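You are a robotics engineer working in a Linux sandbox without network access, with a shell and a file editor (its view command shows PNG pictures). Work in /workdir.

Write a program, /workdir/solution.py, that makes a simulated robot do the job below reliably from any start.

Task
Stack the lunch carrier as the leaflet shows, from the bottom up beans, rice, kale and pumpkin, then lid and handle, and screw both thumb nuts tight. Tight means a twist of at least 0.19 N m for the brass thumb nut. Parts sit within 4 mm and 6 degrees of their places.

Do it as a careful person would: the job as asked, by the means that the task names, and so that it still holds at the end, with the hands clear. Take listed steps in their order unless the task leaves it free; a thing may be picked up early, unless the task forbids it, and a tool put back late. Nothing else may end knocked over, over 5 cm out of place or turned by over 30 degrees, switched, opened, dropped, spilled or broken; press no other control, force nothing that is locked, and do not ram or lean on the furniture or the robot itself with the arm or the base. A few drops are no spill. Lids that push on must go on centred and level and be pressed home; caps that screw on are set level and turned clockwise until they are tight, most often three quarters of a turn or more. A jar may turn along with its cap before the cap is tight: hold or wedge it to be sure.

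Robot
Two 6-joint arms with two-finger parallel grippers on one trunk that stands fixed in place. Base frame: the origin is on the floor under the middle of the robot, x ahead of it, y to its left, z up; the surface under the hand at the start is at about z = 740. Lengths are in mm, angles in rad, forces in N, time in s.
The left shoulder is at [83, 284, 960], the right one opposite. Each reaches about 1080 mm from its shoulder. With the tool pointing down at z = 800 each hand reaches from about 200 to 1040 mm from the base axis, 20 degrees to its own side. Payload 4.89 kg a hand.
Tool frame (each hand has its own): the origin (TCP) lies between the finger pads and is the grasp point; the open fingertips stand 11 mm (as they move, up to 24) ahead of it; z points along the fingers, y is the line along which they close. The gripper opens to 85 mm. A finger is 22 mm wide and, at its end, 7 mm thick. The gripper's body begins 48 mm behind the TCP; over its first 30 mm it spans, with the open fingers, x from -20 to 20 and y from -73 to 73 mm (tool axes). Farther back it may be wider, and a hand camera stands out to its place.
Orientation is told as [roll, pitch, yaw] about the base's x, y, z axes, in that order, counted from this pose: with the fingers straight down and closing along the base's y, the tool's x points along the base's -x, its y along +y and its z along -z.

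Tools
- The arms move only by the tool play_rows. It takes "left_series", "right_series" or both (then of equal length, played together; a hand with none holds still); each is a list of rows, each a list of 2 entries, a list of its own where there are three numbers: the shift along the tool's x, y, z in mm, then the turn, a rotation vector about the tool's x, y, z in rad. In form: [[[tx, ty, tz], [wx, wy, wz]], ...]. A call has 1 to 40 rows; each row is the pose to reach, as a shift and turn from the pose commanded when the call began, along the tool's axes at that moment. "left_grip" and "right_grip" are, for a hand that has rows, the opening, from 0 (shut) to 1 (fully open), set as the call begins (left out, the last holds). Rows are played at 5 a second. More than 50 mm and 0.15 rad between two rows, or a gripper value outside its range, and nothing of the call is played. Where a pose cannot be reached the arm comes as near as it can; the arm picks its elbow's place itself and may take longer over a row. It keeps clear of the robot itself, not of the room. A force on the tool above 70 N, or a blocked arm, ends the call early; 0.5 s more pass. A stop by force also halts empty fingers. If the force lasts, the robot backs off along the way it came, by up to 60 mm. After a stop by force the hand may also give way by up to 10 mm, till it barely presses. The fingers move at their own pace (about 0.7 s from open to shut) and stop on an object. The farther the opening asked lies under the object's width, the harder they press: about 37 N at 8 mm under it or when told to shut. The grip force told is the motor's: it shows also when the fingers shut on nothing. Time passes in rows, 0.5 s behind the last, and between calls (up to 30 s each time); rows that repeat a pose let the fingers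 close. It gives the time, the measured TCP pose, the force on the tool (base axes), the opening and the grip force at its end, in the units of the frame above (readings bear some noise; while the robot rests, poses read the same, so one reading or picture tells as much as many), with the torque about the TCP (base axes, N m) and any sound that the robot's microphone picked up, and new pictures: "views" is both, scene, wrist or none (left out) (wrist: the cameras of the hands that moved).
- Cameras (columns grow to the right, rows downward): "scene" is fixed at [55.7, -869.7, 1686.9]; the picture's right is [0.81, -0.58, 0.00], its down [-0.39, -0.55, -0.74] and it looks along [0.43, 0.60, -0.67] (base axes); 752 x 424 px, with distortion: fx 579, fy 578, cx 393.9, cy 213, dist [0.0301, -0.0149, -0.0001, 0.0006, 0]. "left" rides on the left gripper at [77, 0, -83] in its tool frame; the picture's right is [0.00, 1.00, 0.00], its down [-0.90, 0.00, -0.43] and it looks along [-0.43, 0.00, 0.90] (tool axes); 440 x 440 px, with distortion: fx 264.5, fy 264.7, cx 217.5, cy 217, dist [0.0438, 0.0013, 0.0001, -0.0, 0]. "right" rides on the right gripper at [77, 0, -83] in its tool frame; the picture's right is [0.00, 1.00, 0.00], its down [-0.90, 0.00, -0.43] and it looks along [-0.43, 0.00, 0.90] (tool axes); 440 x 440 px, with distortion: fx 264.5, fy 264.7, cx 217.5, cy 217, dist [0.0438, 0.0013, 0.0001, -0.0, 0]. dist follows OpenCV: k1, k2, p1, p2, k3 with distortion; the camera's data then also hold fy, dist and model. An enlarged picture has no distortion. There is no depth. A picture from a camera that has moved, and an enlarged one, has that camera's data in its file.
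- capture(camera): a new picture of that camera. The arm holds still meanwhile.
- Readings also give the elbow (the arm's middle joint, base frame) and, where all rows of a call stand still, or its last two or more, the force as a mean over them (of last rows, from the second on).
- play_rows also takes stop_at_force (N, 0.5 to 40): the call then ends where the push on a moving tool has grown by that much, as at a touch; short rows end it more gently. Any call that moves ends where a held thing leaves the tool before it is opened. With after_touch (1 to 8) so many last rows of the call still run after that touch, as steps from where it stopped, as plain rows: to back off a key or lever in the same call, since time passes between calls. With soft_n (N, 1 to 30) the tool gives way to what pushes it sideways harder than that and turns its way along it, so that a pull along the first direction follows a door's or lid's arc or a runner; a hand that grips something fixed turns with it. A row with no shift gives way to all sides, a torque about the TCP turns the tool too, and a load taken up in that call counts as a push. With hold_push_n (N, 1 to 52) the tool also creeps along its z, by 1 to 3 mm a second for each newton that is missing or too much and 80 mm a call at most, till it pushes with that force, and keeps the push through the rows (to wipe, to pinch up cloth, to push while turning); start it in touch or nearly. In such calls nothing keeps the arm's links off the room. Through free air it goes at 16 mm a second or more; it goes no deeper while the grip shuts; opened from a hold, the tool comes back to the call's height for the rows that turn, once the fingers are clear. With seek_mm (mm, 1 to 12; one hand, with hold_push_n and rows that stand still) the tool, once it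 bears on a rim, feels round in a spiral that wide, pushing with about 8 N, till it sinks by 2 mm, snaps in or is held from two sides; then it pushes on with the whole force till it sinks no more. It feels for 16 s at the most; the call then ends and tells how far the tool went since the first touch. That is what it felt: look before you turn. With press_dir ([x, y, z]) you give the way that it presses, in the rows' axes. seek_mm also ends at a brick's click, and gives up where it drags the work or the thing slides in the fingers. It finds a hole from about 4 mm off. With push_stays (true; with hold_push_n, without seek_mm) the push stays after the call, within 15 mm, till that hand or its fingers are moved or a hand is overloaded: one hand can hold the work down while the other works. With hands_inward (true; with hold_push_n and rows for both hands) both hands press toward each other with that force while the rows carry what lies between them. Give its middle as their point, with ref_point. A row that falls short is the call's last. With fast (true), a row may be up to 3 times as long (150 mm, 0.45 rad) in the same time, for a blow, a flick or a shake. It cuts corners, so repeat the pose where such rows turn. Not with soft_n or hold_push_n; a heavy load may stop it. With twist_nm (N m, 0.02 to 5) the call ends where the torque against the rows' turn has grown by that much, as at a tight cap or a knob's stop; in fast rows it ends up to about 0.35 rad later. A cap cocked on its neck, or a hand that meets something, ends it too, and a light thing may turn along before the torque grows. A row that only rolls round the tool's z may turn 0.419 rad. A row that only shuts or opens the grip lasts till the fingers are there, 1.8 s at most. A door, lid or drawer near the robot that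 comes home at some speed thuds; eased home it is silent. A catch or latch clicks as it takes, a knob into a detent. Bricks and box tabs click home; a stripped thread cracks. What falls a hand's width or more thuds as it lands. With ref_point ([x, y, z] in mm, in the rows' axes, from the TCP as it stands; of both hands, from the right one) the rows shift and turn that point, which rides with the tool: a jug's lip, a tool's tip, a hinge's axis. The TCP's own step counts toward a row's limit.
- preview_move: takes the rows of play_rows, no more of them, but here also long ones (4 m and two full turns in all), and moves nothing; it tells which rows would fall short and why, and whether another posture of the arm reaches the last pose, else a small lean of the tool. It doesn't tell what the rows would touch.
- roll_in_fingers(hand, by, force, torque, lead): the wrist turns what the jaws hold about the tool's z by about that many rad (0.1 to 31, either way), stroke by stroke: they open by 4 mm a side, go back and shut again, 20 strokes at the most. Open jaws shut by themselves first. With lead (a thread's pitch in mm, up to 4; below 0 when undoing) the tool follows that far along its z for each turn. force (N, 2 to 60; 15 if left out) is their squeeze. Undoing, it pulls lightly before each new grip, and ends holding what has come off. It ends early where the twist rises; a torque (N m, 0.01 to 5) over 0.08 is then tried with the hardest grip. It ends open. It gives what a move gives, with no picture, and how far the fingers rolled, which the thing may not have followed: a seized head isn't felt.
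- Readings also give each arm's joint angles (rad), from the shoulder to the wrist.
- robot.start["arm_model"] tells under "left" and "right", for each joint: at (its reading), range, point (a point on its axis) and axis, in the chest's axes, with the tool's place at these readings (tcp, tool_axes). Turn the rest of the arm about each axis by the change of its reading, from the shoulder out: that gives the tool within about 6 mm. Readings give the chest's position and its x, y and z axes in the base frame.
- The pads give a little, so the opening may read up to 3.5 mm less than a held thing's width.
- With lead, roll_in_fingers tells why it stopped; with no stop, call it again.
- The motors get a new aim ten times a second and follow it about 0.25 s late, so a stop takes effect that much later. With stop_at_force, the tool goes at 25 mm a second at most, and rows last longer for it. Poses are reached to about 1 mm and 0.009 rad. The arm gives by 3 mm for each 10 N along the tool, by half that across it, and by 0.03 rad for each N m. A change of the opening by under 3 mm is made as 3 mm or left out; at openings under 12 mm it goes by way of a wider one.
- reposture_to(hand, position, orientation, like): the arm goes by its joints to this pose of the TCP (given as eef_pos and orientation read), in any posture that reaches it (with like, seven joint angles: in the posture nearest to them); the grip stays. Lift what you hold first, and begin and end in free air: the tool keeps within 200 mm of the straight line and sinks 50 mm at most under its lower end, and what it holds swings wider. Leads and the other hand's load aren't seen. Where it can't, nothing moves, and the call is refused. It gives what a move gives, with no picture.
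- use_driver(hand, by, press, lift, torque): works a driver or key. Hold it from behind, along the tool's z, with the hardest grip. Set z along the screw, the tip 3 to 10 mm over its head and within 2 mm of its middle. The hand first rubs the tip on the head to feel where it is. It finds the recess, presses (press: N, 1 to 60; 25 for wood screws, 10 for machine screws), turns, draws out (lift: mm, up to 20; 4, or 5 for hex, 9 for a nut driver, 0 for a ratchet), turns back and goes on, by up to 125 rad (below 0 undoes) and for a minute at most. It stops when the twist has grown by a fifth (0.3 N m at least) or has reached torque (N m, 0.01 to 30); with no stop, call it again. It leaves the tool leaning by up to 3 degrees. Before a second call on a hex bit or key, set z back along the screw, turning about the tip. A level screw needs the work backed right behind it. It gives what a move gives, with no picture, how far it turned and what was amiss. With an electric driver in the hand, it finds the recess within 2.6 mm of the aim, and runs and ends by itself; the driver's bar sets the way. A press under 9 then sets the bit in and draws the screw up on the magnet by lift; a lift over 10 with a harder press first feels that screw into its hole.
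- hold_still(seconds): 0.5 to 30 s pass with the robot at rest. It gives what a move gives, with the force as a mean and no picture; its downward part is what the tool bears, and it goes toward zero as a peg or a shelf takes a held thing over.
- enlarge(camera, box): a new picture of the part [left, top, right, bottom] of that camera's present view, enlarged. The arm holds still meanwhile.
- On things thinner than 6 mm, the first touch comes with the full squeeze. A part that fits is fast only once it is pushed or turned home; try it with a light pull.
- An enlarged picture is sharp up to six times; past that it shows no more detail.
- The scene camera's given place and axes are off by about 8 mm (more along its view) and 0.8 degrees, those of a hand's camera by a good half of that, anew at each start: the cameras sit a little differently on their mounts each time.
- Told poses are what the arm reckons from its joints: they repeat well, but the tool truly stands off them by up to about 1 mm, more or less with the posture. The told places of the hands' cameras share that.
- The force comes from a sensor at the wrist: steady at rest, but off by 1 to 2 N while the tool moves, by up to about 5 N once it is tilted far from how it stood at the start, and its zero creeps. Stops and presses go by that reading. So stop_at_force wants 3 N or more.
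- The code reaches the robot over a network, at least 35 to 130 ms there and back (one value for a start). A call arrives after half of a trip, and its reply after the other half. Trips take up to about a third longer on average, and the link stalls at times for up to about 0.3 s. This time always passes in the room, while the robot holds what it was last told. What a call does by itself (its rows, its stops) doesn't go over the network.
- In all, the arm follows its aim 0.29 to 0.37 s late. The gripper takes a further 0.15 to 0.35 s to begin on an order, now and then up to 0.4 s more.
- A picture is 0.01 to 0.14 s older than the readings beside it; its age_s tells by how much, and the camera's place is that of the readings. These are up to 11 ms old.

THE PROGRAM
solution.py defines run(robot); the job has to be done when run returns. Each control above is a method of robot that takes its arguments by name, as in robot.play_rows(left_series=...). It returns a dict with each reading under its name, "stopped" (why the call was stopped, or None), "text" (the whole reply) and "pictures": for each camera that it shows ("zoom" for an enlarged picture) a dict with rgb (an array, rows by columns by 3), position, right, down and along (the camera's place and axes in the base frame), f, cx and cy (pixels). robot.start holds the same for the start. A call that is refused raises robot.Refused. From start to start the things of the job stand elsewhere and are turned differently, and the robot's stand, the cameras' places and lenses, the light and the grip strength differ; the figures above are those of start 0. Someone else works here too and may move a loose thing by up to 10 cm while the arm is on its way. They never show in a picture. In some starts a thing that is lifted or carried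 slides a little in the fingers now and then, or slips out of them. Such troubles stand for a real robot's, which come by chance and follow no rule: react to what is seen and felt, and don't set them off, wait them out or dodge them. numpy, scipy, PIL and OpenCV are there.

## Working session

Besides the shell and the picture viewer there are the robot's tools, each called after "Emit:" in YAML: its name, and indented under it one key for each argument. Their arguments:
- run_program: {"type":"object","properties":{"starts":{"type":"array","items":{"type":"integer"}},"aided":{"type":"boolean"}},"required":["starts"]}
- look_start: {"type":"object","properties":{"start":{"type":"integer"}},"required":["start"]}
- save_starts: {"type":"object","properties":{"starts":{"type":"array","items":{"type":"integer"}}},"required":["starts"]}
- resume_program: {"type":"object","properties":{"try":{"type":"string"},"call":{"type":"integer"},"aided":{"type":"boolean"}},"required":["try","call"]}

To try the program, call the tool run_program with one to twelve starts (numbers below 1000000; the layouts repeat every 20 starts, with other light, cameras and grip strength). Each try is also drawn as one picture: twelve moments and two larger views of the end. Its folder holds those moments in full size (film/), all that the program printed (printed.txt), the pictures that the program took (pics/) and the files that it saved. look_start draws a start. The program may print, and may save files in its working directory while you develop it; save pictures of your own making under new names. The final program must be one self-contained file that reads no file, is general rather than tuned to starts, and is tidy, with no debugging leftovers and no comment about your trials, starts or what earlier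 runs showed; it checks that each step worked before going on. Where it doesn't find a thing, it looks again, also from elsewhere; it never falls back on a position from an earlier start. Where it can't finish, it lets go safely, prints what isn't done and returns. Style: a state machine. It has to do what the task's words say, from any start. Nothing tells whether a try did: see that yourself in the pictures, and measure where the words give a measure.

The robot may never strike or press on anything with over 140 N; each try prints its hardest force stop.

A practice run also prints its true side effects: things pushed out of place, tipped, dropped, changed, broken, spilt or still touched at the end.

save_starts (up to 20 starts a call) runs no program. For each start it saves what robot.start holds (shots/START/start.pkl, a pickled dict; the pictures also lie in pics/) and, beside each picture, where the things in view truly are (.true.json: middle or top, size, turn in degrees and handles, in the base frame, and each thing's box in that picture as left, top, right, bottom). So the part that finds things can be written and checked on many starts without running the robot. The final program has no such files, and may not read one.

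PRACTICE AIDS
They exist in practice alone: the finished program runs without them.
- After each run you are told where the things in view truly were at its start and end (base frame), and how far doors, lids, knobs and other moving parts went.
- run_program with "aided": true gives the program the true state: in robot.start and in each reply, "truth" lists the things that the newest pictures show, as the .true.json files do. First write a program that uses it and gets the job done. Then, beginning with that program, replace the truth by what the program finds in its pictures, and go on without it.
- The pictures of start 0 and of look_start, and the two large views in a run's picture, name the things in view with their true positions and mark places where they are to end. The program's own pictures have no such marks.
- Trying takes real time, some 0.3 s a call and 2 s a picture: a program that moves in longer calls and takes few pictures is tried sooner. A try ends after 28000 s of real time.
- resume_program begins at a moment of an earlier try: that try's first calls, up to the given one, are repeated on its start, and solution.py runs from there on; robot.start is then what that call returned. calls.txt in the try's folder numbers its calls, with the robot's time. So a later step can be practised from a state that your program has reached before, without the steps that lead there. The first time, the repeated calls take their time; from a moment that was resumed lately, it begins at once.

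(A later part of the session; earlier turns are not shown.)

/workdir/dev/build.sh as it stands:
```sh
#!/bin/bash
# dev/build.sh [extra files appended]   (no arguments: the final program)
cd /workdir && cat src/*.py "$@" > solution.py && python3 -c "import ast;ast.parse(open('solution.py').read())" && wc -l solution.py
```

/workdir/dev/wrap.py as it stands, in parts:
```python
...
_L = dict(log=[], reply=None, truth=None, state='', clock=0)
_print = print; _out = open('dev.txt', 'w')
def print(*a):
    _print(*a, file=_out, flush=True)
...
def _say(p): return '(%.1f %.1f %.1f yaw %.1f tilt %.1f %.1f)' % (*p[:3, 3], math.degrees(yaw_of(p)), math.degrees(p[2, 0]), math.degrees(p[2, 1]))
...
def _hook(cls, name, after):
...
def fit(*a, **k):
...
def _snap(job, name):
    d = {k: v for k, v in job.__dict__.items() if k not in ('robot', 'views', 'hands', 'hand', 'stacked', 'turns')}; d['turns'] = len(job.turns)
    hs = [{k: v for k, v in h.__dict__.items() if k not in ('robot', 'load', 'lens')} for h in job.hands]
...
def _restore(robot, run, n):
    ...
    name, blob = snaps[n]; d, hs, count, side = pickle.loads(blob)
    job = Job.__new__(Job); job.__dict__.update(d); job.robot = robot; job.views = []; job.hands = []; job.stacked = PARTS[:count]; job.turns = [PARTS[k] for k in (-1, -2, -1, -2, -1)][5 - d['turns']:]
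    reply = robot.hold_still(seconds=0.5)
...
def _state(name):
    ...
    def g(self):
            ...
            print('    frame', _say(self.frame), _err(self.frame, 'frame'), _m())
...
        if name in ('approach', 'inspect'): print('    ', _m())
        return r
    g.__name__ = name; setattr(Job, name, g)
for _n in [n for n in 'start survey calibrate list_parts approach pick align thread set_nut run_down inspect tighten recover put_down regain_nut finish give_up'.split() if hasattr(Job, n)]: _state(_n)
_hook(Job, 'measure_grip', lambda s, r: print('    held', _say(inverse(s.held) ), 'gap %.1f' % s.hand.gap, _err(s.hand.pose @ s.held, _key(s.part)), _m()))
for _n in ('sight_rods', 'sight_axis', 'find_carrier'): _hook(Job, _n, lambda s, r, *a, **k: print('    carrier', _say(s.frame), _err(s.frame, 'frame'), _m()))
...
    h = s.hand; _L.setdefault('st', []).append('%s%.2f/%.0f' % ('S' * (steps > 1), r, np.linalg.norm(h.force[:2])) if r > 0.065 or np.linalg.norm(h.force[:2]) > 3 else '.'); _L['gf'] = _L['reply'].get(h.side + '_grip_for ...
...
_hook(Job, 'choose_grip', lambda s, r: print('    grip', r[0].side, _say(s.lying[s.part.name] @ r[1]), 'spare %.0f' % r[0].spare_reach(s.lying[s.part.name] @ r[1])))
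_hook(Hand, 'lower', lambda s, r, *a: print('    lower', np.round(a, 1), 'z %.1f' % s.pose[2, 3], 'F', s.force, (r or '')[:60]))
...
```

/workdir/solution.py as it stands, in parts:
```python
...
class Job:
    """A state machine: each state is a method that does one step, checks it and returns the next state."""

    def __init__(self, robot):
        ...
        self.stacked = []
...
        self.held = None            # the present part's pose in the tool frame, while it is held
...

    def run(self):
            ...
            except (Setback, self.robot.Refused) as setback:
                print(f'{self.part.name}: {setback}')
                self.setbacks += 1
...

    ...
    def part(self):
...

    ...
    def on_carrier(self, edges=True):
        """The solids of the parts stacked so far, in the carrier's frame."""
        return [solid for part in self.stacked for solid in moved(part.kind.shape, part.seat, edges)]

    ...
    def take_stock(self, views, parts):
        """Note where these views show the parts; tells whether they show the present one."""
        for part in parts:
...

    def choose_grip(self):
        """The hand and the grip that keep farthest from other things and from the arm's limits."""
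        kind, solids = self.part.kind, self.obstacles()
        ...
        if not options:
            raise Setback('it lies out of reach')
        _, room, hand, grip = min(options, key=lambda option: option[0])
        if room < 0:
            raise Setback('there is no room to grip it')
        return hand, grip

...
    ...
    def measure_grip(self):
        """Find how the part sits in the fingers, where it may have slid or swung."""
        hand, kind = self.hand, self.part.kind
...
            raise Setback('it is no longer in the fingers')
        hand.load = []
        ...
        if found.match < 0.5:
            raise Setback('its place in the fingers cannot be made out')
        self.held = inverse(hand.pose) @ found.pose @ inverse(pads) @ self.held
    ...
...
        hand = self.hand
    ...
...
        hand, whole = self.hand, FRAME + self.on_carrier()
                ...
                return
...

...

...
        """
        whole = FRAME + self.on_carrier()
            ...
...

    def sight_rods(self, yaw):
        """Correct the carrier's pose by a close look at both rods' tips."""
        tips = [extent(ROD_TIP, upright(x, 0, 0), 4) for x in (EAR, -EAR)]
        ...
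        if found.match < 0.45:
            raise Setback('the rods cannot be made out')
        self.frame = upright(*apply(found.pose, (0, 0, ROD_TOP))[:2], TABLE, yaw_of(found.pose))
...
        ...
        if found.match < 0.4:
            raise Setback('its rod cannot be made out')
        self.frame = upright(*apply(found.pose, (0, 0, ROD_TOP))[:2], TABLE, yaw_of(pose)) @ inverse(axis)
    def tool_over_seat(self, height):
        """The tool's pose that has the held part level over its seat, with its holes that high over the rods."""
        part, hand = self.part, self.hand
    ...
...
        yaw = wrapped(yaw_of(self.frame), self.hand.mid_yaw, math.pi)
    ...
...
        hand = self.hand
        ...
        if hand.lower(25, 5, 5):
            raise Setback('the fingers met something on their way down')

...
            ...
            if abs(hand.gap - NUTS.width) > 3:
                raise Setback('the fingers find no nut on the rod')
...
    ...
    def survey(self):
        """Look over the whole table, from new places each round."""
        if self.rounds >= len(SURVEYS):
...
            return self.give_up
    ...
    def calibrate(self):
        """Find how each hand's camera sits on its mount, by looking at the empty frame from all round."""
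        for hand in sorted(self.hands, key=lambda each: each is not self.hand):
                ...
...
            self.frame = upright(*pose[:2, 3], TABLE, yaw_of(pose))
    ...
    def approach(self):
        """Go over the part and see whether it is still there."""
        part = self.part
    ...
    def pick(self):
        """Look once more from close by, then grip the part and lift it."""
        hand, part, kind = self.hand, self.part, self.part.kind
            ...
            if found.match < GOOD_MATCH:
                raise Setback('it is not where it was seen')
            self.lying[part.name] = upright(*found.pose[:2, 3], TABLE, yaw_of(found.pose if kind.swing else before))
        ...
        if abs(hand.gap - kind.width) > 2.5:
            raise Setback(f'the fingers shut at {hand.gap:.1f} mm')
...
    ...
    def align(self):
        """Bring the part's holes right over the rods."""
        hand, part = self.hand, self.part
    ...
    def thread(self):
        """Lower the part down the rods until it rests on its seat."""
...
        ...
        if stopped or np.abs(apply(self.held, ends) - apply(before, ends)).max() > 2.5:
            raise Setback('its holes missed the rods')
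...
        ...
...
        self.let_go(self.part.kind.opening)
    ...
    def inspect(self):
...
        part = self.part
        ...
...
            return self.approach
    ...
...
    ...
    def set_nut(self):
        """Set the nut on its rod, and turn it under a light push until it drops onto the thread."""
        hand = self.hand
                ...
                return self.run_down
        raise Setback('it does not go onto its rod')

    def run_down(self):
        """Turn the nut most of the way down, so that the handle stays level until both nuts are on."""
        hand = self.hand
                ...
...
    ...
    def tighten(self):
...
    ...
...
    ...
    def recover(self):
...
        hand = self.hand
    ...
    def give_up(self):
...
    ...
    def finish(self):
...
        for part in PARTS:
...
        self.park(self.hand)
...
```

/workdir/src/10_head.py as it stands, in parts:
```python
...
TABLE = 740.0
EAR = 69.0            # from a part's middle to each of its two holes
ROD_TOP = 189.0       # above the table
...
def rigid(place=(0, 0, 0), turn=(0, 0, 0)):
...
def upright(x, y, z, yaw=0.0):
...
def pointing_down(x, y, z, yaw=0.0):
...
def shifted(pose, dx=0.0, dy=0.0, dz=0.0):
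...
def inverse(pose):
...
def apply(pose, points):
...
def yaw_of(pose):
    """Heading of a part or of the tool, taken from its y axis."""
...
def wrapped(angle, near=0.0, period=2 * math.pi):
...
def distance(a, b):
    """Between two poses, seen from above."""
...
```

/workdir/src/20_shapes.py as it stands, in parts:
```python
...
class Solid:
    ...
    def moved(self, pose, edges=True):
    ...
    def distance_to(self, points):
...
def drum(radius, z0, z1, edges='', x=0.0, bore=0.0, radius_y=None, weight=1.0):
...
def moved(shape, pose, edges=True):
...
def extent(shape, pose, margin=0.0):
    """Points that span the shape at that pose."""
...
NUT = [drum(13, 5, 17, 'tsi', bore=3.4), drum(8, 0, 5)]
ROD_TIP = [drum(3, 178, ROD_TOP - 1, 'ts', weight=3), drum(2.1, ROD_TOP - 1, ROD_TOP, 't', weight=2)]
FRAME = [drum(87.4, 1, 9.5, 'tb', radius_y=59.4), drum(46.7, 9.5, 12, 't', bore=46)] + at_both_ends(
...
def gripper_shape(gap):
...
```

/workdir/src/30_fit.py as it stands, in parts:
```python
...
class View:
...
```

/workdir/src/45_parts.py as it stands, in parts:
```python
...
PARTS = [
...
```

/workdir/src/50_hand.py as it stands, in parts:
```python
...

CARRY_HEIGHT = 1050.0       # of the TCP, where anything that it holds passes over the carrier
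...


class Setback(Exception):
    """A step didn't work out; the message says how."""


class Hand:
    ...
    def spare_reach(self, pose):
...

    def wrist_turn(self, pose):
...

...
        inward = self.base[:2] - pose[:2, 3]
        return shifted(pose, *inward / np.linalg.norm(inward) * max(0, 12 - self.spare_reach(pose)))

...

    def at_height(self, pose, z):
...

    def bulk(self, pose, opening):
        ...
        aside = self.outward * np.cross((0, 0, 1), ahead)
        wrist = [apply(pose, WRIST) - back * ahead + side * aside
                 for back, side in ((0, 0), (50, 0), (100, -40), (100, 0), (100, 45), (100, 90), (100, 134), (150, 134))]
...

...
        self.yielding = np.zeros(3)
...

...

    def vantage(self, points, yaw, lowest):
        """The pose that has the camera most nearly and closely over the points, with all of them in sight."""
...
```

```bash
cd /workdir
python3 - <<'EOF'
p='/workdir/src/50_hand.py'; s=open(p).read()
s=s.replace('''        """How much farther out the arm could hold the tool, pointing down at this height."""
        rise = pose[2, 3] + 242 - self.base[2]
        limit = math.hypot(math.sqrt(max(817 ** 2 - rise ** 2, 0)) + 100, 134)
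        return limit - np.linalg.norm(pose[:2, 3] - self.base[:2])
''','''        """How much farther out the arm could hold the tool, at this height and lean."""
        x, y, z = apply(pose, WRIST) - self.base
        return math.hypot(math.sqrt(max(817 ** 2 - z ** 2, 0)) + 100, 134) - math.hypot(x, y)
''')
s=s.replace('''        """The upright pose over that one, drawn in as far as the arm's reach demands."""
        pose = pointing_down(*pose[:2, 3], z, yaw_of(pose))
        inward = self.base[:2] - pose[:2, 3]
        return shifted(pose, *inward / np.linalg.norm(inward) * max(0, 12 - self.spare_reach(pose)))
''','''        """The upright pose over that one, within reach."""
        return self.within_reach(pointing_down(*pose[:2, 3], z, yaw_of(pose)))
''')
s=s.replace('''    def at_height(self, pose, z):''','''    def within_reach(self, pose):
        """The pose, drawn in as far as the arm's reach demands."""
        inward = self.base[:2] - pose[:2, 3]
        return shifted(pose, *inward / np.linalg.norm(inward) * max(0, 12 - self.spare_reach(pose)))

    def backed_off(self, pose, way):
        return self.within_reach(pose @ rigid((0, 0, -way)))

    def at_height(self, pose, z):''')
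s=s.replace("wrist = [pose[:3, 3] + (0, 0, 242) - back","wrist = [apply(pose, WRIST) - back")
s=s.replace('''

class Setback''','''WRIST = (0, 0, -242)        # in the tool frame


class Setback''',1).replace("passes over the carrier\nWRIST","passes over the carrier\nWRIST")
a=s.index("    def stroke(self"); b=s.index("    def vantage(")
s=s[:a]+'''    def regrip(self, yaw, opening):
        """Open and turn back to that yaw for another stroke; gives the force and twist with nothing held."""
        back = wrapped(yaw_of(self.pose) - yaw)
        rows = [rigid(turn=(0, 0, back * k / 4)) for k in (0, 0, 0, 1, 2, 3, 4)]
        self.play(rows + [rigid(self.yielding @ self.pose[:3, :3], (0, 0, back))] * 2, opening)
        self.yielding = np.zeros(3)
        return self.force, self.twist

    def yield_to(self, push):
        """Have the next stroke start nearer to the axis of what is turned, which this side force points to."""
        if np.linalg.norm(push[:2]) > 1.2:
            self.yielding = 0.2 * push * (1, 1, 0)

'''+s[b:]
open(p,'w').write(s)
EOF
sed -n 1,12p src/50_hand.py
cat > src/60_job.py <<'EOF'


# ---------------------------------------------------------------- the job

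SURVEYS = [[(715, 270, 0.0), (505, 270, 0.0)],          # TCP x, outward y and yaw, round by round
           [(640, 90, 0.0), (620, 450, 0.0), (400, 300, 0.0)],
           [(700, 200, 0.7), (520, 380, -0.7), (430, 120, 0.3)]]
CALIBRATION = [(-1.9, 30, -50, 1040), (-1.0, 10, 60, 1075), (0.0, -25, 0, 1120),     # yaw, x, y off the frame, z
               (0.0, 20, -70, 1050), (1.0, 35, 0, 1030), (1.9, 15, 55, 1060)]
STROKE = 0.6            # rad to either side, within which the fingers clear the handle
ROUND_NUT = 35.5        # the opening between two strokes
FREE_STROKES = 24       # take a nut to just above the handle
SNUG, TIGHT, AIM = 0.08, 0.21, 0.27      # N m; TIGHT is the 0.19 asked for plus the sensor's noise
PATIENCE = 12           # setbacks with one part


class Job:
    """A state machine: each state is a method that does one step, checks it and returns the next state."""

    def __init__(self, robot):
        self.robot = robot
        self.hands = [Hand(robot, 'left'), Hand(robot, 'right')]
        self.hand = None            # the one at work; the other is parked
        self.frame = None           # the carrier's pose
        self.lying = {}             # name: pose of each loose part, as last seen
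        self.stacked = []
        self.grip = None            # the tool's pose in the present part's frame, as planned
        self.held = None            # the present part's pose in the tool frame, while it is held
        self.views = []
        self.rounds = 0             # of the survey, since it last found what it sought
        self.setbacks = 0           # with the present part
        self.misses = 0             # setbacks with the present grip
        self.strokes = 0            # given to the present nut
        self.turns = [PARTS[k] for k in (-1, -2, -1, -2, -1)]       # the nuts, as they are yet to be tightened
        self.twists = {}            # name: the twist that a nut has last borne

    def run(self):
        state = self.start
        while state:
            try:
                state = state()
            except (Setback, self.robot.Refused) as setback:
                print(f'{self.part.name}: {setback}')
                self.setbacks += 1
                if state == self.finish:
                    return
                state = self.finish if state == self.give_up else self.recover if self.setbacks <= PATIENCE else self.give_up

    @property
    def part(self):
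        """The part at hand: the next to be stacked, or else the next nut to be tightened."""
        return (PARTS[len(self.stacked):] + self.turns + PARTS[-1:])[0]

    @property
    def holding(self):
        return self.held is not None and abs(self.hand.gap - self.part.kind.width) < 3

    # ------------------------------------------------------------ helpers

    def park(self, hand):
        hand.rise()
        beside = 0 if self.frame is None else hand.outward * self.frame[1, 3] + 350
        hand.travel(pointing_down(340, hand.outward * max(430, beside), 1180))

    def work_with(self, hand):
        if self.hand not in (None, hand):
            self.park(self.hand)
        self.hand = hand
        return hand

    def let_go(self, opening):
        self.hand.set_jaws(opening)
        self.held, self.hand.load = None, []

    def note_stacked(self):
        self.lying.pop(self.part.name, None)
        self.stacked.append(self.part)
        self.setbacks = self.strokes = 0

    def on_carrier(self, edges=True):
        """The solids of the parts stacked so far, in the carrier's frame."""
        return [solid for part in self.stacked for solid in moved(part.kind.shape, part.seat, edges)]

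    def obstacles(self):
        solids = moved(FRAME + self.on_carrier(), self.frame)
        for part in PARTS:
            if part.name in self.lying and part is not self.part:
                solids += moved(part.kind.shape, self.lying[part.name])
        return solids

    def take_stock(self, views, parts):
        """Note where these views show the parts; tells whether they show the present one."""
        for part in parts:
            self.lying.pop(part.name, None)
        for part in parts:
            pose = find(part.kind.shape, part.patches, part.kind.swing, views, [self.frame, *self.lying.values()])
            if pose is not None:
                self.lying[part.name] = pose
        return self.part.name in self.lying

    def choose_grip(self):
        """The hand and the grip that keep farthest from other things and from the arm's limits."""
        kind, solids = self.part.kind, self.obstacles()
        options = []
        for hand, grip in itertools.product(self.hands, kind.grips):
            pose = self.lying[self.part.name] @ grip
            spare = min(hand.spare_reach(pose), hand.spare_reach(pointing_down(*self.frame[:2, 3], 1020)))
            if spare > 0 and hand.wrist_turn(pose) < 2.3:
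                way = [pose, hand.backed_off(pose, 55)] + [hand.at_height(pose, z) for z in (870, 930, 990)]
                room = min(hand.clearance(step, kind.opening, solids) for step in way)
                farthest = hand.bulk(pose, kind.opening)[0][:, 0].max()
                cost = (-4 * min(room, 25) - min(spare, 50) - 0.03 * spare + 0.3 * max(farthest, 880)
                        + 4 * hand.wrist_turn(pose) - 5 * (hand is self.hand))
                options.append((cost, room, hand, grip))
        if not options:
            raise Setback('it lies out of reach')
        _, room, hand, grip = min(options, key=lambda option: option[0])
        if room < 0:
            raise Setback('there is no room to grip it')
        return hand, grip

    def free_place(self):
        """The tool's pose that stands the held part on the table nearby, clear of everything else."""
        hand, solids, best = self.hand, self.obstacles(), (-math.inf, None)
        heading = yaw_of(hand.pose @ self.held)
        for x, y in itertools.product(range(420, 860, 40), range(-480, 481, 40)):
            place = upright(x, y, TABLE, heading)
            tool = place @ inverse(self.held)
            if hand.spare_reach(tool) > 60 and distance(tool, upright(*hand.base)) > 380:
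                room = min(solid.distance_to([(x, y, TABLE + 10)])[0] for solid in solids)
                best = max(best, (min(room, 150) - 0.05 * distance(tool, hand.pose), tool), key=lambda each: each[0])
        return best[1]

    def measure_grip(self):
        """Find how the part sits in the fingers, where it may have slid or swung."""
        hand, kind = self.hand, self.part.kind
        if not self.holding:
            raise Setback('it is no longer in the fingers')
        hand.load = []
        shape = moved(kind.shape, self.held)
        view = hand.look(extent(shape, hand.pose, 5))
        hand.load = shape
        pads = rigid((0, 0, 15))
        shape = moved(shape, inverse(pads))
        slack = (2, 0.7, 2, 0.01, 0.04, 0.03) if kind.swing else (2, 0.7, 2, 0.005, 0.02, 0.001)
        found = fit(shape, hand.pose @ pads, [view], slack, (8, 5, 3, 2, 1.5, 1, 1))
        if found.match < 0.8:
            starts = [rigid((0, 0, slide), (0, swing, 0)) for slide in (0, 4, 8, 12) for swing in (-0.16, -0.08, 0, 0.08, 0.16)]
            fits = [fit(shape, hand.pose @ pads @ start, [view], slack, (8, 5, 3, 2, 1.5, 1)) for start in starts]
            found = max([found] + fits, key=lambda each: each.match)
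        if found.match < 0.5:
            raise Setback('its place in the fingers cannot be made out')
        self.held = inverse(hand.pose) @ found.pose @ inverse(pads) @ self.held
        hand.load = moved(kind.shape, self.held)

    def hover(self, points, yaw, above):
        """Go to where the camera sees these points best, keeping fingers and load above that height."""
        hand = self.hand
        lowest = above + extent(gripper_shape(hand.gap) + hand.load, np.eye(4))[:, 2].max() + 18
        pose = hand.vantage(points, yaw, lowest)
        if distance(hand.pose, pose) > 160:
            hand.rise()
            hand.travel(hand.at_height(pose, max(CARRY_HEIGHT, pose[2, 3])))
        elif hand.pose[2, 3] < lowest - 3:
            hand.travel(shifted(hand.pose, dz=lowest - hand.pose[2, 3]))
        hand.travel(pose)

    def find_carrier(self, yaw):
        """Search widely for the carrier, from one side after another."""
        hand, whole = self.hand, FRAME + self.on_carrier()
        for turn in (0, 0.8, -0.8):
            around = extent([drum(130, 0, 120)], self.frame)
            self.hover(around, yaw + turn, TABLE + 260)
            view = hand.look()
            found = max((locate(whole, self.frame, [view], STANDING, reach, swing) for reach, swing in ((40, 0.4), (125, 1.2))),
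                        key=lambda each: each.match)
            if found.match > GOOD_MATCH:
                self.frame = upright(*found.pose[:2, 3], TABLE, yaw_of(found.pose))
                return
        raise Setback('the carrier is not to be seen')

    def look_at_carrier(self, points, yaw, extra=()):
        """View all of the carrier from where these points of it are seen best; gives the view and its pose in it.

        extra: solids that may be on it besides the parts stacked so far.
        """
        whole = FRAME + self.on_carrier()
        shapes = [whole, whole + list(extra)] if extra else [whole]
        for _ in range(2):
            bounds = extent(shapes[-1], self.frame, 8)
            self.hover(apply(self.frame, points), yaw, bounds[:, 2].max() - 8)
            view = self.hand.look(bounds)
            found = max((locate(shape, self.frame, [view], (3, 3, 1, 0.004, 0.004, 0.05), 8, 0.1) for shape in shapes),
                        key=lambda each: each.match)
            if found.match > GOOD_MATCH:
                return view, found.pose
            self.find_carrier(yaw)
        raise Setback('the carrier cannot be made out')

    def sight_rods(self, yaw):
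        """Correct the carrier's pose by a close look at both rods' tips."""
        tips = [extent(ROD_TIP, upright(x, 0, 0), 4) for x in (EAR, -EAR)]
        view, pose = self.look_at_carrier(np.concatenate(tips), yaw)
        views = [view] + [self.hand.look(apply(pose, 1.5 * tip - 0.5 * tip.mean(0))) for tip in tips]
        found = fit(FRAME + self.on_carrier(edges=False), pose, views, (1.5, 1.5, 1, 0.004, 0.004, 0.02), (6, 4, 2.5, 1.5, 1))
        if found.match < 0.45:
            raise Setback('the rods cannot be made out')
        self.frame = upright(*apply(found.pose, (0, 0, ROD_TOP))[:2], TABLE, yaw_of(found.pose))

    def sight_axis(self, yaw, nut_on):
        """Correct where the present nut's rod stands by a look from above, at its tip or at the nut on it."""
        axis = upright(self.part.seat[0, 3], 0, 0)
        shape = moved(NUT, upright(0, 0, 180 if self.part in self.stacked else 184)) if nut_on else ROD_TIP
        _, pose = self.look_at_carrier(extent(shape, axis, 6), yaw)
        view = self.hand.look(extent(shape, pose @ axis, 6))
        found = locate(shape, pose @ axis, [view], (1.5, 1.5, 2, 0.001, 0.001, 0.001), 2.5, 0)
        if found.match < 0.4:
            raise Setback('its rod cannot be made out')
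        self.frame = upright(*apply(found.pose, (0, 0, ROD_TOP))[:2], TABLE, yaw_of(pose)) @ inverse(axis)

    def tool_over_seat(self, height):
        """The tool's pose that has the held part level over its seat, with its holes that high over the rods."""
        part, hand = self.part, self.hand
        seat = self.frame @ part.seat
        seat[2, 3] = TABLE + ROD_TOP + height - part.kind.mouth
        if part.kind is NUTS:
            tool = self.nut_pose(STROKE)
            return shifted(tool, *(seat - tool @ self.held)[:3, 3])
        poses = [seat @ upright(0, 0, 0, turn) @ inverse(self.held) for turn in (0, math.pi)]
        return min(poses, key=lambda pose: hand.wrist_turn(pose) - 0.03 * min(hand.spare_reach(pose), 50))

    def height_over_seat(self):
        return (self.hand.pose @ self.held)[2, 3] - TABLE - self.part.seat[2, 3]

    def nut_pose(self, turn=0.0):
        """The tool's pose on the present nut as it sits on its rod, turned that far from the middle of its stroke."""
        yaw = wrapped(yaw_of(self.frame), self.hand.mid_yaw, math.pi)
        return pointing_down(*(self.frame @ self.part.seat)[:2, 3], TABLE + 207.5, yaw + turn)

    def straddle_nut(self):
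        """Bring the open fingers round the present nut on its rod."""
        hand = self.hand
        self.sight_axis(yaw_of(self.nut_pose()), nut_on=True)
        hand.travel(hand.at_height(self.nut_pose(), hand.pose[2, 3]), ROUND_NUT)
        hand.settle(shifted(self.nut_pose(), dz=25))
        if hand.lower(25, 5, 5):
            raise Setback('the fingers met something on their way down')

    def stroke(self, steps=1):
        """Give the nut one clockwise stroke, in so many steps, and stop at the twist aimed for; gives the greatest twist."""
        hand, greatest = self.hand, 0.0
        force, twist = hand.regrip(yaw_of(self.nut_pose(STROKE)), ROUND_NUT)
        rows = [np.eye(4)] * 4
        for _ in range(steps):
            count = math.ceil(3 / steps)
            hand.play(rows + [rigid(turn=(0, 0, 2 * STROKE / steps * (k + 1) / count)) for k in range(count)], 0)
            if abs(hand.gap - NUTS.width) > 3:
                raise Setback('the fingers find no nut on the rod')
            rows, greatest = [], max(greatest, hand.twist - twist)
            if greatest >= AIM:
                break
        hand.yield_to(hand.force - force)
        return greatest

    # ------------------------------------------------------------ states

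    def start(self):
        for hand in sorted(self.hands, key=lambda each: -each.outward * each.pose[1, 3]):
            self.hand = hand
            self.park(hand)
        return self.survey

    def survey(self):
        """Look over the whole table, from new places each round."""
        if self.rounds >= len(SURVEYS):
            print(f'{"the frame" if self.frame is None else self.part.name} is nowhere to be seen')
            return self.give_up
        self.views = []
        for hand in sorted(self.hands, key=lambda each: each is not self.hand):
            self.work_with(hand).rise()
            for x, y, yaw in SURVEYS[self.rounds]:
                hand.travel(hand.at_height(pointing_down(x, hand.outward * y, 0, hand.outward * yaw), 1180), 85)
                self.views.append((hand, hand.look()))
        self.rounds += 1
        if self.frame is None:
            self.frame = find(FRAME, FRAME_PATCHES, math.pi / 2, [view for _, view in self.views])
            return self.survey if self.frame is None else self.calibrate
        return self.list_parts

    def calibrate(self):
        """Find how each hand's camera sits on its mount, by looking at the empty frame from all round."""
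        for hand in sorted(self.hands, key=lambda each: each is not self.hand):
            self.work_with(hand)
            views, pose = [], self.frame
            for yaw, x, y, z in CALIBRATION:
                goal = pointing_down(*self.frame[:2, 3], z, hand.mid_yaw + yaw) @ rigid((-x, -y, 0))
                hand.travel(hand.at_height(goal, z))
                views.append(hand.look(extent(FRAME, pose, 10)))
                if len(views) == 1:
                    pose = locate(FRAME, pose, views, STANDING, 25, 0.15).pose
                pose, _, hand.mount = fit(FRAME, pose, views, (8, 8, 0.02, 0.001, 0.001, 0.03), (10, 7, 5, 3, 2, 1.5, 1),
                                          mount_slack=(4, 4, 4, 0.007, 0.007, 0.007))
                for view in views:
                    view.mount = hand.mount
            if min(fit(FRAME, pose, [view], STANDING, (1.5, 1)).match for view in views) < GOOD_MATCH:
                hand.mount, self.frame = CAMERA_MOUNT, None
                raise Setback('the looks at the frame do not agree')
            self.frame = upright(*pose[:2, 3], TABLE, yaw_of(pose))
        return self.list_parts

    def list_parts(self):
        for hand, view in self.views:
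            view.mount = hand.mount
        if not self.take_stock([view for _, view in self.views], PARTS[len(self.stacked):]):
            return self.survey
        self.rounds = 0
        return self.approach

    def approach(self):
        """Go over the part and see whether it is still there."""
        part = self.part
        if part.name not in self.lying:
            return self.survey
        hand, self.grip = self.choose_grip()
        self.work_with(hand).rise()
        before = self.lying[part.name]
        hand.travel(hand.at_height(before @ self.grip, CARRY_HEIGHT), part.kind.opening)
        if not self.take_stock([hand.look()], [part]):
            return self.survey
        now = self.lying[part.name]
        turn = wrapped(yaw_of(now) - yaw_of(before), 0, math.pi) if part.kind.swing else 0.0
        self.lying[part.name] = upright(*now[:3, 3], yaw_of(before) + turn)
        return self.pick if distance(now, before) < 12 and abs(turn) < 0.15 else self.approach

    def pick(self):
        """Look once more from close by, then grip the part and lift it."""
        hand, part, kind = self.hand, self.part, self.part.kind
        for _ in range(3):
            before = self.lying[part.name]
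            hand.settle(hand.backed_off(before @ self.grip, 55), 1.0)
            view = hand.look(extent(kind.shape, before, 8))
            found = locate(kind.shape, before, [view], STANDING, 6, min(kind.swing, 0.1))
            if found.match < GOOD_MATCH:
                raise Setback('it is not where it was seen')
            self.lying[part.name] = upright(*found.pose[:2, 3], TABLE, yaw_of(found.pose if kind.swing else before))
            if distance(found.pose, before) < 3:
                break
        goal = self.lying[part.name] @ self.grip
        hand.settle(hand.backed_off(goal, 42), 0.5)
        if hand.go(goal, 5, stop_at_force=5):
            raise Setback('the fingers met something on their way down')
        hand.set_jaws(0)
        if abs(hand.gap - kind.width) > 2.5:
            raise Setback(f'the fingers shut at {hand.gap:.1f} mm')
        self.held, self.misses = inverse(self.grip), 0
        hand.load = moved(kind.shape, self.held)
        hand.travel(hand.within_reach(shifted(hand.pose, dz=60)))
        self.measure_grip()
        hand.rise()
        return self.align

    def align(self):
        """Bring the part's holes right over the rods."""
        hand, part = self.hand, self.part
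        yaw = yaw_of(self.tool_over_seat(0))
        if part.kind is NUTS:
            self.sight_axis(yaw, nut_on=False)
        else:
            self.sight_rods(yaw)
        goal = self.tool_over_seat(12)
        if hand.pose[2, 3] > goal[2, 3] + 20:
            hand.travel(shifted(goal, dz=hand.pose[2, 3] - goal[2, 3]))
        hand.travel(goal)
        self.measure_grip()
        hand.settle(self.tool_over_seat(4))
        return self.set_nut if part.kind is NUTS else self.thread

    def thread(self):
        """Lower the part down the rods until it rests on its seat."""
        hand, before = self.hand, self.held
        stopped = hand.lower(10, 2, 3)
        self.measure_grip()
        ends = [(EAR, 0, 0), (-EAR, 0, 0)]
        if stopped or np.abs(apply(self.held, ends) - apply(before, ends)).max() > 2.5:
            raise Setback('its holes missed the rods')
        stopped = self.height_over_seat() > 8 and hand.lower(self.height_over_seat() - 6, 5, 6)
        if not stopped:
            stopped = hand.lower(self.height_over_seat() + 4, 1.5, 5)
        if self.height_over_seat() > 3:
            raise Setback(f'the hand stopped {self.height_over_seat():.0f} mm short of its seat ({stopped})')
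        self.let_go(self.part.kind.opening)
        hand.rise()
        return self.inspect

    def inspect(self):
        """See whether the part sits where it belongs."""
        part = self.part
        seated = moved(part.kind.shape, part.seat)
        view, pose = self.look_at_carrier(extent(seated, np.eye(4)), yaw_of(self.hand.pose), seated)
        self.frame = upright(*pose[:2, 3], TABLE, yaw_of(pose))
        seat = self.frame @ part.seat
        view = self.hand.look(extent(part.kind.shape, seat, 8))
        view.screens += moved(FRAME + self.on_carrier(), self.frame)
        found = locate(part.kind.shape, seat, [view], (2, 2, 3, 0.02, 0.02, 0.03), 4, min(part.kind.swing, 0.05))
        if found.match < GOOD_MATCH or np.linalg.norm((found.pose - seat)[:3, 3]) > (6 if part.kind is NUTS else 4):
            print(f'{part.name}: it is not on its seat')
            return self.approach
        if part.kind is NUTS:
            return self.regain_nut
        self.note_stacked()
        return self.approach

    def regain_nut(self):
        """Take up the work on a nut that sits on its rod."""
        self.straddle_nut()
        self.hand.regrip(yaw_of(self.nut_pose(STROKE)), ROUND_NUT)
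        self.hand.set_jaws(0)
        self.hand.play([rigid(turn=(0, 0, 2 * STROKE * k / 9)) for k in range(1, 10)], hold_push_n=6)
        self.let_go(ROUND_NUT)
        return self.run_down

    def set_nut(self):
        """Set the nut on its rod, and turn it under a light push until it drops onto the thread."""
        hand = self.hand
        hand.lower(14, 1.5, 4)
        for way in (1, -1, 1):
            if not self.holding:
                break
            hand.play([rigid(turn=(0, 0, way * 2 * STROKE * k / 9)) for k in range(1, 10)], hold_push_n=6)
            if self.height_over_seat() < 1.8:
                self.let_go(ROUND_NUT)
                self.strokes = 0
                return self.run_down
        raise Setback('it does not go onto its rod')

    def run_down(self):
        """Turn the nut most of the way down, so that the handle stays level until both nuts are on."""
        hand = self.hand
        hand.settle(shifted(hand.pose, dz=self.nut_pose()[2, 3] - hand.pose[2, 3]))
        while self.strokes < FREE_STROKES:
            self.stroke()
            self.strokes += 1
            if self.strokes == 10 and not hand.lower(-6, 0.7, 3):
                self.held = inverse(self.nut_pose()) @ self.frame @ self.part.seat
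                raise Setback('it comes off with a light pull')
        hand.set_jaws(ROUND_NUT)
        hand.rise()
        self.note_stacked()
        return self.tighten if len(self.stacked) == len(PARTS) else self.approach

    def tighten(self):
        """Tighten the next nut in turn; the very first turn only makes it snug."""
        self.straddle_nut()
        first_turn, twist = not self.twists, 0.0
        for _ in range(0 if self.part.name in self.twists else 20):
            twist = self.stroke()
            if twist >= SNUG:
                break
        twists = [twist]
        while not first_turn and len(twists) < 9 and max(twists) < AIM and sum(each >= TIGHT for each in twists) < 2:
            twists.append(self.stroke(steps=10))
        self.hand.set_jaws(ROUND_NUT)
        self.twists[self.part.name] = max(twists)
        self.turns.pop(0)
        return self.tighten if self.turns else self.finish

    def put_down(self):
        """Stand the part on the table, to take it afresh."""
        hand, goal = self.hand, self.free_place()
        hand.rise()
        hand.travel(hand.within_reach(shifted(goal, dz=CARRY_HEIGHT - goal[2, 3])))
        hand.travel(shifted(goal, dz=75))
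        hand.lower(68, 5, 5) or hand.lower(14, 1.5, 4)
        self.lying[self.part.name] = upright(*(goal @ self.held)[:3, 3], yaw_of(goal @ self.held))
        self.let_go(self.part.kind.opening)
        hand.rise()
        return self.approach

    def recover(self):
        """After a setback: go on with what is still in the fingers, or else get clear and look."""
        hand = self.hand
        if self.holding:
            hand.rise()
            self.misses += 1
            return self.align if self.misses % 3 else self.put_down
        if self.held is not None:
            place = hand.pose @ self.held
            self.lying[self.part.name] = upright(*place[:2, 3], TABLE, yaw_of(place))
        at_carrier = self.frame is not None and distance(hand.pose, self.frame) < 200
        self.let_go(max(hand.gap, ROUND_NUT if self.part.kind is NUTS else self.part.kind.opening))
        hand.rise()
        if len(self.stacked) == len(PARTS):
            return self.tighten
        return self.inspect if at_carrier else self.approach

    def give_up(self):
        """Leave nothing in the fingers."""
        if self.holding:
            self.put_down()
        self.let_go(max(self.hand.gap, ROUND_NUT))
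        return self.finish

    def finish(self):
        """Tell what is left undone, if anything, and take the hands clear."""
        for part in PARTS:
            if part not in self.stacked:
                print(f'Not done: the {part.name} is not in its place.')
            elif part.kind is NUTS and self.twists.get(part.name, 0.0) < TIGHT:
                print(f'Not done: the {part.name} is not known to be tight.')
            elif part.kind is NUTS:
                print(f'The {part.name} bears {self.twists[part.name]:.2f} N m.')
        self.park(self.hand)


def run(robot):
    Job(robot).run()
EOF
python3 - <<'EOF'
p='/workdir/dev/wrap.py'; s=open(p).read()
a=s.index("def _stroked("); b=s.index("_hook(Job, 'choose_grip'")
s=s[:a]+"""def _stroked(s, r, steps=1):
    h = s.hand; _L.setdefault('st', []).append('%s%.2f/%.0f' % ('S' * (steps > 1), r, np.linalg.norm(h.force[:2])) if r > 0.065 or np.linalg.norm(h.force[:2]) > 3 else '.'); _L['gf'] = _L['reply'].get(h.side + '_grip_force')
_hook(Job, 'stroke', _stroked)
"""+s[b:]
s=s.replace("        if name in ('approach', 'inspect')","        if name in ('run_down', 'tighten'): print('    strokes', ' '.join(_L.pop('st', [])), 'grip', _L.get('gf'))\n        if name in ('approach', 'inspect')")
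s=s.replace("put_back find_carrier","put_down regain_nut")
s=s.replace("for _n in ('sight_rods', 'sight_axis')","for _n in ('sight_rods', 'sight_axis', 'find_carrier')")
s=s.replace("if k not in ('robot', 'views', 'hands', 'hand', 'stacked')}","if k not in ('robot', 'views', 'hands', 'hand', 'stacked', 'turns')}; d['turns'] = len(job.turns)")
s=s.replace("job.stacked = PARTS[:count]","job.stacked = PARTS[:count]; job.turns = [PARTS[k] for k in (-1, -2, -1, -2, -1)][5 - d['turns']:]")
s=s.replace("    if not str(a[0]).startswith(' '): _print(*a)","    if not str(a[0]).startswith(' '): _print(' '.join(map(str, a)).replace('; the commanded pose is now the measured one', '')[:150] if 'Traceback' not in str(a[0]) else a[0])")
open(p,'w').write(s)
EOF
grep -n "in self.stacked\|not in self.stacked" src/60_job.py; dev/build.sh dev/wrap.py
```

```text
# ---------------------------------------------------------------- one arm

CARRY_HEIGHT = 1050.0       # of the TCP, where anything that it holds passes over the carrier
WRIST = (0, 0, -242)        # in the tool frame


class Setback(Exception):
    """A step didn't work out; the message says how."""


class Hand:
82:        return [solid for part in self.stacked for solid in moved(part.kind.shape, part.seat, edges)]
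213:        shape = moved(NUT, upright(0, 0, 180 if self.part in self.stacked else 184)) if nut_on else ROD_TIP
506:            if part not in self.stacked:
1252 solution.py
```

Emit:
run_program:
  starts: [23,37,38,39,40,41]
  aided: true

```text
start 23: the program ran to its end; ended at 1020 s after 590 calls; force stops 0; side effects: none; picture: runs/027_start23/film.png
truly, at the start (base frame, mm): lunch carrier frame middle [573.0, -57.0, 834.0], turned 174.0 degrees; blue bean tin middle [781.0, -365.0, 761.0], turned 175.0 degrees; red rice tin middle [588.0, 205.0, 761.0], turned -61.0 degrees; yellow kale tin middle [535.0, -267.0, 761.0], turned -82.0 degrees; green pumpkin tin middle [760.0, 208.0, 761.0], turned -106.0 degrees; lunch carrier lid middle [773.0, -163.0, 758.0], turned 105.0 degrees; lunch carrier handle middle [575.0, -395.0, 774.0], turned -175.0 degrees; brass thumb nut middle [902.0, 181.0, 748.0], turned 122.0 degrees; brass thumb nut middle [643.0, 357.0, 748.0], turned -89.0 degrees
truly, at the end (base frame, mm): lunch carrier frame middle [572.0, -57.0, 834.0], turned 173.0 degrees; blue bean tin middle [572.0, -57.0, 773.0], turned 173.0 degrees; red rice tin middle [571.0, -57.0, 809.0], turned -7.0 degrees; yellow kale tin middle [572.0, -57.0, 845.0], turned 173.0 degrees; green pumpkin tin middle [573.0, -58.0, 880.0], turned -7.0 degrees; lunch carrier lid middle [572.0, -56.0, 913.0], turned 173.0 degrees; lunch carrier handle middle [571.0, -57.0, 944.0], turned 173.0 degrees; brass thumb nut middle [641.0, -65.0, 926.0], turned 71.0 degrees; brass thumb nut middle [504.0, -49.0, 926.0], turned -172.0 degrees
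kale tin: the right hand did not arrive (stopped in row 5 (right hand): the held thing left the tool)
handle: the right hand did not arrive (stopped in row 5 (right hand): the held thing left the tool)
handle: the right hand did not arrive (stopped in row 6 (right hand): the held thing left the tool)
handle: the right hand did not arrive (stopped in row 9 (right hand): the held thing left the tool)
handle: it is not on its seat
first nut: its rod cannot be made out
The first nut bears 0.27 N m.
The second nut bears 0.27 N m.
end clock 1020.4 calls 590 pictures 116

start 37: the program ran to its end; ended at 890 s after 521 calls; force stops 0; side effects: none; picture: runs/027_start37/film.png
truly, at the start (base frame, mm): lunch carrier frame middle [642.0, -14.0, 834.0], turned 9.0 degrees; blue bean tin middle [859.0, -223.0, 761.0], turned -167.0 degrees; red rice tin middle [511.0, 207.0, 761.0], turned 94.0 degrees; yellow kale tin middle [552.0, -210.0, 761.0], turned 118.0 degrees; green pumpkin tin middle [805.0, 291.0, 761.0], turned 92.0 degrees; lunch carrier lid middle [862.0, 44.0, 758.0], turned 91.0 degrees; lunch carrier handle middle [730.0, -442.0, 774.0], turned 23.0 degrees; brass thumb nut middle [759.0, 141.0, 748.0], turned -122.0 degrees; brass thumb nut middle [610.0, 206.0, 748.0], turned 7.0 degrees
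truly, at the end (base frame, mm): lunch carrier frame middle [642.0, -14.0, 834.0], turned 9.0 degrees; blue bean tin middle [642.0, -14.0, 773.0], turned -171.0 degrees; red rice tin middle [641.0, -14.0, 809.0], turned 9.0 degrees; yellow kale tin middle [642.0, -15.0, 845.0], turned -170.0 degrees; green pumpkin tin middle [642.0, -15.0, 880.0], turned -171.0 degrees; lunch carrier lid middle [642.0, -15.0, 913.0], turned 10.0 degrees; lunch carrier handle middle [641.0, -15.0, 944.0], turned -171.0 degrees; brass thumb nut middle [710.0, -3.0, 926.0], turned -154.0 degrees; brass thumb nut middle [574.0, -25.0, 926.0], turned -26.0 degrees
The first nut bears 0.30 N m.
The second nut bears 0.27 N m.
end clock 889.9 calls 521 pictures 98

start 38: the program ran to its end; ended at 985 s after 589 calls; force stops 0; side effects: none; picture: runs/027_start38/film.png
truly, at the start (base frame, mm): lunch carrier frame middle [470.0, 110.0, 834.0], turned -29.0 degrees; blue bean tin middle [726.0, -90.0, 761.0], turned -107.0 degrees; red rice tin middle [648.0, 295.0, 761.0], turned -89.0 degrees; yellow kale tin middle [477.0, -129.0, 761.0], turned 115.0 degrees; green pumpkin tin middle [746.0, 522.0, 761.0], turned -22.0 degrees; lunch carrier lid middle [740.0, 100.0, 758.0], turned -87.0 degrees; lunch carrier handle middle [684.0, -233.0, 774.0], turned 12.0 degrees; brass thumb nut middle [815.0, 293.0, 748.0], turned -25.0 degrees; brass thumb nut middle [452.0, 249.0, 748.0], turned -72.0 degrees; lunch carrier leaflet middle [954.0, 73.0, 873.0], turned -92.0 degrees
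truly, at the end (base frame, mm): lunch carrier frame middle [471.0, 110.0, 834.0], turned -29.0 degrees; blue bean tin middle [471.0, 111.0, 773.0], turned 151.0 degrees; red rice tin middle [472.0, 110.0, 809.0], turned -29.0 degrees; yellow kale tin middle [471.0, 110.0, 845.0], turned 151.0 degrees; green pumpkin tin middle [472.0, 109.0, 880.0], turned -29.0 degrees; lunch carrier lid middle [472.0, 110.0, 913.0], turned -29.0 degrees; lunch carrier handle middle [470.0, 110.0, 944.0], turned -29.0 degrees; brass thumb nut middle [532.0, 77.0, 926.0], turned -95.0 degrees; brass thumb nut middle [411.0, 143.0, 926.0], turned -170.0 degrees
rice tin: the left hand did not arrive (stopped in row 5 (left hand): the held thing left the tool)
handle: the right hand did not arrive (stopped in row 9 (right hand): the held thing left the tool)
handle: its holes missed the rods
The first nut bears 0.27 N m.
The second nut bears 0.28 N m.
end clock 984.5 calls 589 pictures 108

start 39: the program ran to its end; ended at 1012 s after 561 calls; force stops 0; side effects: none; picture: runs/027_start39/film.png
truly, at the start (base frame, mm): lunch carrier frame middle [613.0, 123.0, 834.0], turned -5.0 degrees; blue bean tin middle [749.0, -166.0, 761.0], turned 178.0 degrees; red rice tin middle [672.0, 454.0, 761.0], turned 179.0 degrees; yellow kale tin middle [900.0, -332.0, 761.0], turned 107.0 degrees; green pumpkin tin middle [853.0, 263.0, 761.0], turned -74.0 degrees; lunch carrier lid middle [813.0, 61.0, 758.0], turned -7.0 degrees; lunch carrier handle middle [653.0, -378.0, 774.0], turned 60.0 degrees; brass thumb nut middle [675.0, 238.0, 748.0], turned 60.0 degrees; brass thumb nut middle [804.0, 402.0, 748.0], turned -22.0 degrees
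truly, at the end (base frame, mm): lunch carrier frame middle [612.0, 123.0, 834.0], turned -5.0 degrees; blue bean tin middle [612.0, 123.0, 773.0], turned 175.0 degrees; red rice tin middle [612.0, 123.0, 809.0], turned 175.0 degrees; yellow kale tin middle [613.0, 123.0, 845.0], turned 175.0 degrees; green pumpkin tin middle [612.0, 122.0, 880.0], turned -5.0 degrees; lunch carrier lid middle [612.0, 122.0, 913.0], turned -5.0 degrees; lunch carrier handle middle [612.0, 122.0, 944.0], turned 175.0 degrees; brass thumb nut middle [544.0, 130.0, 926.0], turned 84.0 degrees; brass thumb nut middle [681.0, 117.0, 926.0], turned -39.0 degrees
rice tin: the fingers shut at 0.0 mm
rice tin: the left hand did not arrive (stopped in row 5 (left hand): the held thing left the tool)
pumpkin tin: the left hand did not arrive (stopped in row 6 (left hand): the held thing left the tool)
pumpkin tin: it is not on its seat
first nut: its rod cannot be made out
The first nut bears 0.31 N m.
The second nut bears 0.29 N m.
end clock 1011.6 calls 561 pictures 112

start 40: the program ran to its end; ended at 952 s after 540 calls; force stops 0; side effects: none; picture: runs/027_start40/film.png
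truly, at the start (base frame, mm): lunch carrier frame middle [512.0, 243.0, 834.0], turned -148.0 degrees; blue bean tin middle [677.0, -142.0, 761.0], turned -80.0 degrees; red rice tin middle [597.0, 492.0, 761.0], turned 95.0 degrees; yellow kale tin middle [484.0, -184.0, 761.0], turned -96.0 degrees; green pumpkin tin middle [748.0, 305.0, 761.0], turned -166.0 degrees; lunch carrier lid middle [733.0, 120.0, 758.0], turned -66.0 degrees; lunch carrier handle middle [613.0, -348.0, 774.0], turned 86.0 degrees; brass thumb nut middle [761.0, 420.0, 748.0], turned -148.0 degrees; brass thumb nut middle [530.0, 55.0, 748.0], turned 22.0 degrees; lunch carrier leaflet middle [942.0, -22.0, 873.0], turned -94.0 degrees
truly, at the end (base frame, mm): lunch carrier frame middle [512.0, 243.0, 834.0], turned -149.0 degrees; blue bean tin middle [513.0, 243.0, 773.0], turned -149.0 degrees; red rice tin middle [513.0, 242.0, 809.0], turned -149.0 degrees; yellow kale tin middle [512.0, 242.0, 844.0], turned 31.0 degrees; green pumpkin tin middle [513.0, 243.0, 880.0], turned -149.0 degrees; lunch carrier lid middle [513.0, 242.0, 913.0], turned -149.0 degrees; lunch carrier handle middle [512.0, 242.0, 944.0], turned 31.0 degrees; brass thumb nut middle [572.0, 278.0, 926.0], turned -155.0 degrees; brass thumb nut middle [453.0, 207.0, 926.0], turned -43.0 degrees
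bean tin: the right hand did not arrive (stopped in row 5 (right hand): the held thing left the tool)
lid: the left hand did not arrive (stopped in row 5 (left hand): the held thing left the tool)
The first nut bears 0.43 N m.
The second nut bears 0.29 N m.
end clock 952.0 calls 540 pictures 102

start 41: the program ran to its end; ended at 939 s after 534 calls; force stops 0; side effects: none; picture: runs/027_start41/film.png
truly, at the start (base frame, mm): lunch carrier frame middle [503.0, 3.0, 834.0], turned -87.0 degrees; blue bean tin middle [714.0, -241.0, 761.0], turned -104.0 degrees; red rice tin middle [461.0, 326.0, 761.0], turned -68.0 degrees; yellow kale tin middle [516.0, -222.0, 761.0], turned 135.0 degrees; green pumpkin tin middle [619.0, 215.0, 761.0], turned -102.0 degrees; lunch carrier lid middle [726.0, 11.0, 758.0], turned -86.0 degrees; lunch carrier handle middle [683.0, -468.0, 774.0], turned -39.0 degrees; brass thumb nut middle [779.0, 236.0, 748.0], turned 124.0 degrees; brass thumb nut middle [773.0, 303.0, 748.0], turned 47.0 degrees
truly, at the end (base frame, mm): lunch carrier frame middle [503.0, 3.0, 834.0], turned -87.0 degrees; blue bean tin middle [503.0, 3.0, 773.0], turned -87.0 degrees; red rice tin middle [503.0, 3.0, 809.0], turned -87.0 degrees; yellow kale tin middle [504.0, 3.0, 845.0], turned 93.0 degrees; green pumpkin tin middle [504.0, 2.0, 881.0], turned -87.0 degrees; lunch carrier lid middle [504.0, 3.0, 913.0], turned -88.0 degrees; lunch carrier handle middle [504.0, 2.0, 944.0], turned -88.0 degrees; brass thumb nut middle [507.0, -66.0, 926.0], turned -28.0 degrees; brass thumb nut middle [500.0, 72.0, 926.0], turned -33.0 degrees
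The first nut bears 0.29 N m.
The second nut bears 0.27 N m.
end clock 939.4 calls 534 pictures 98
```

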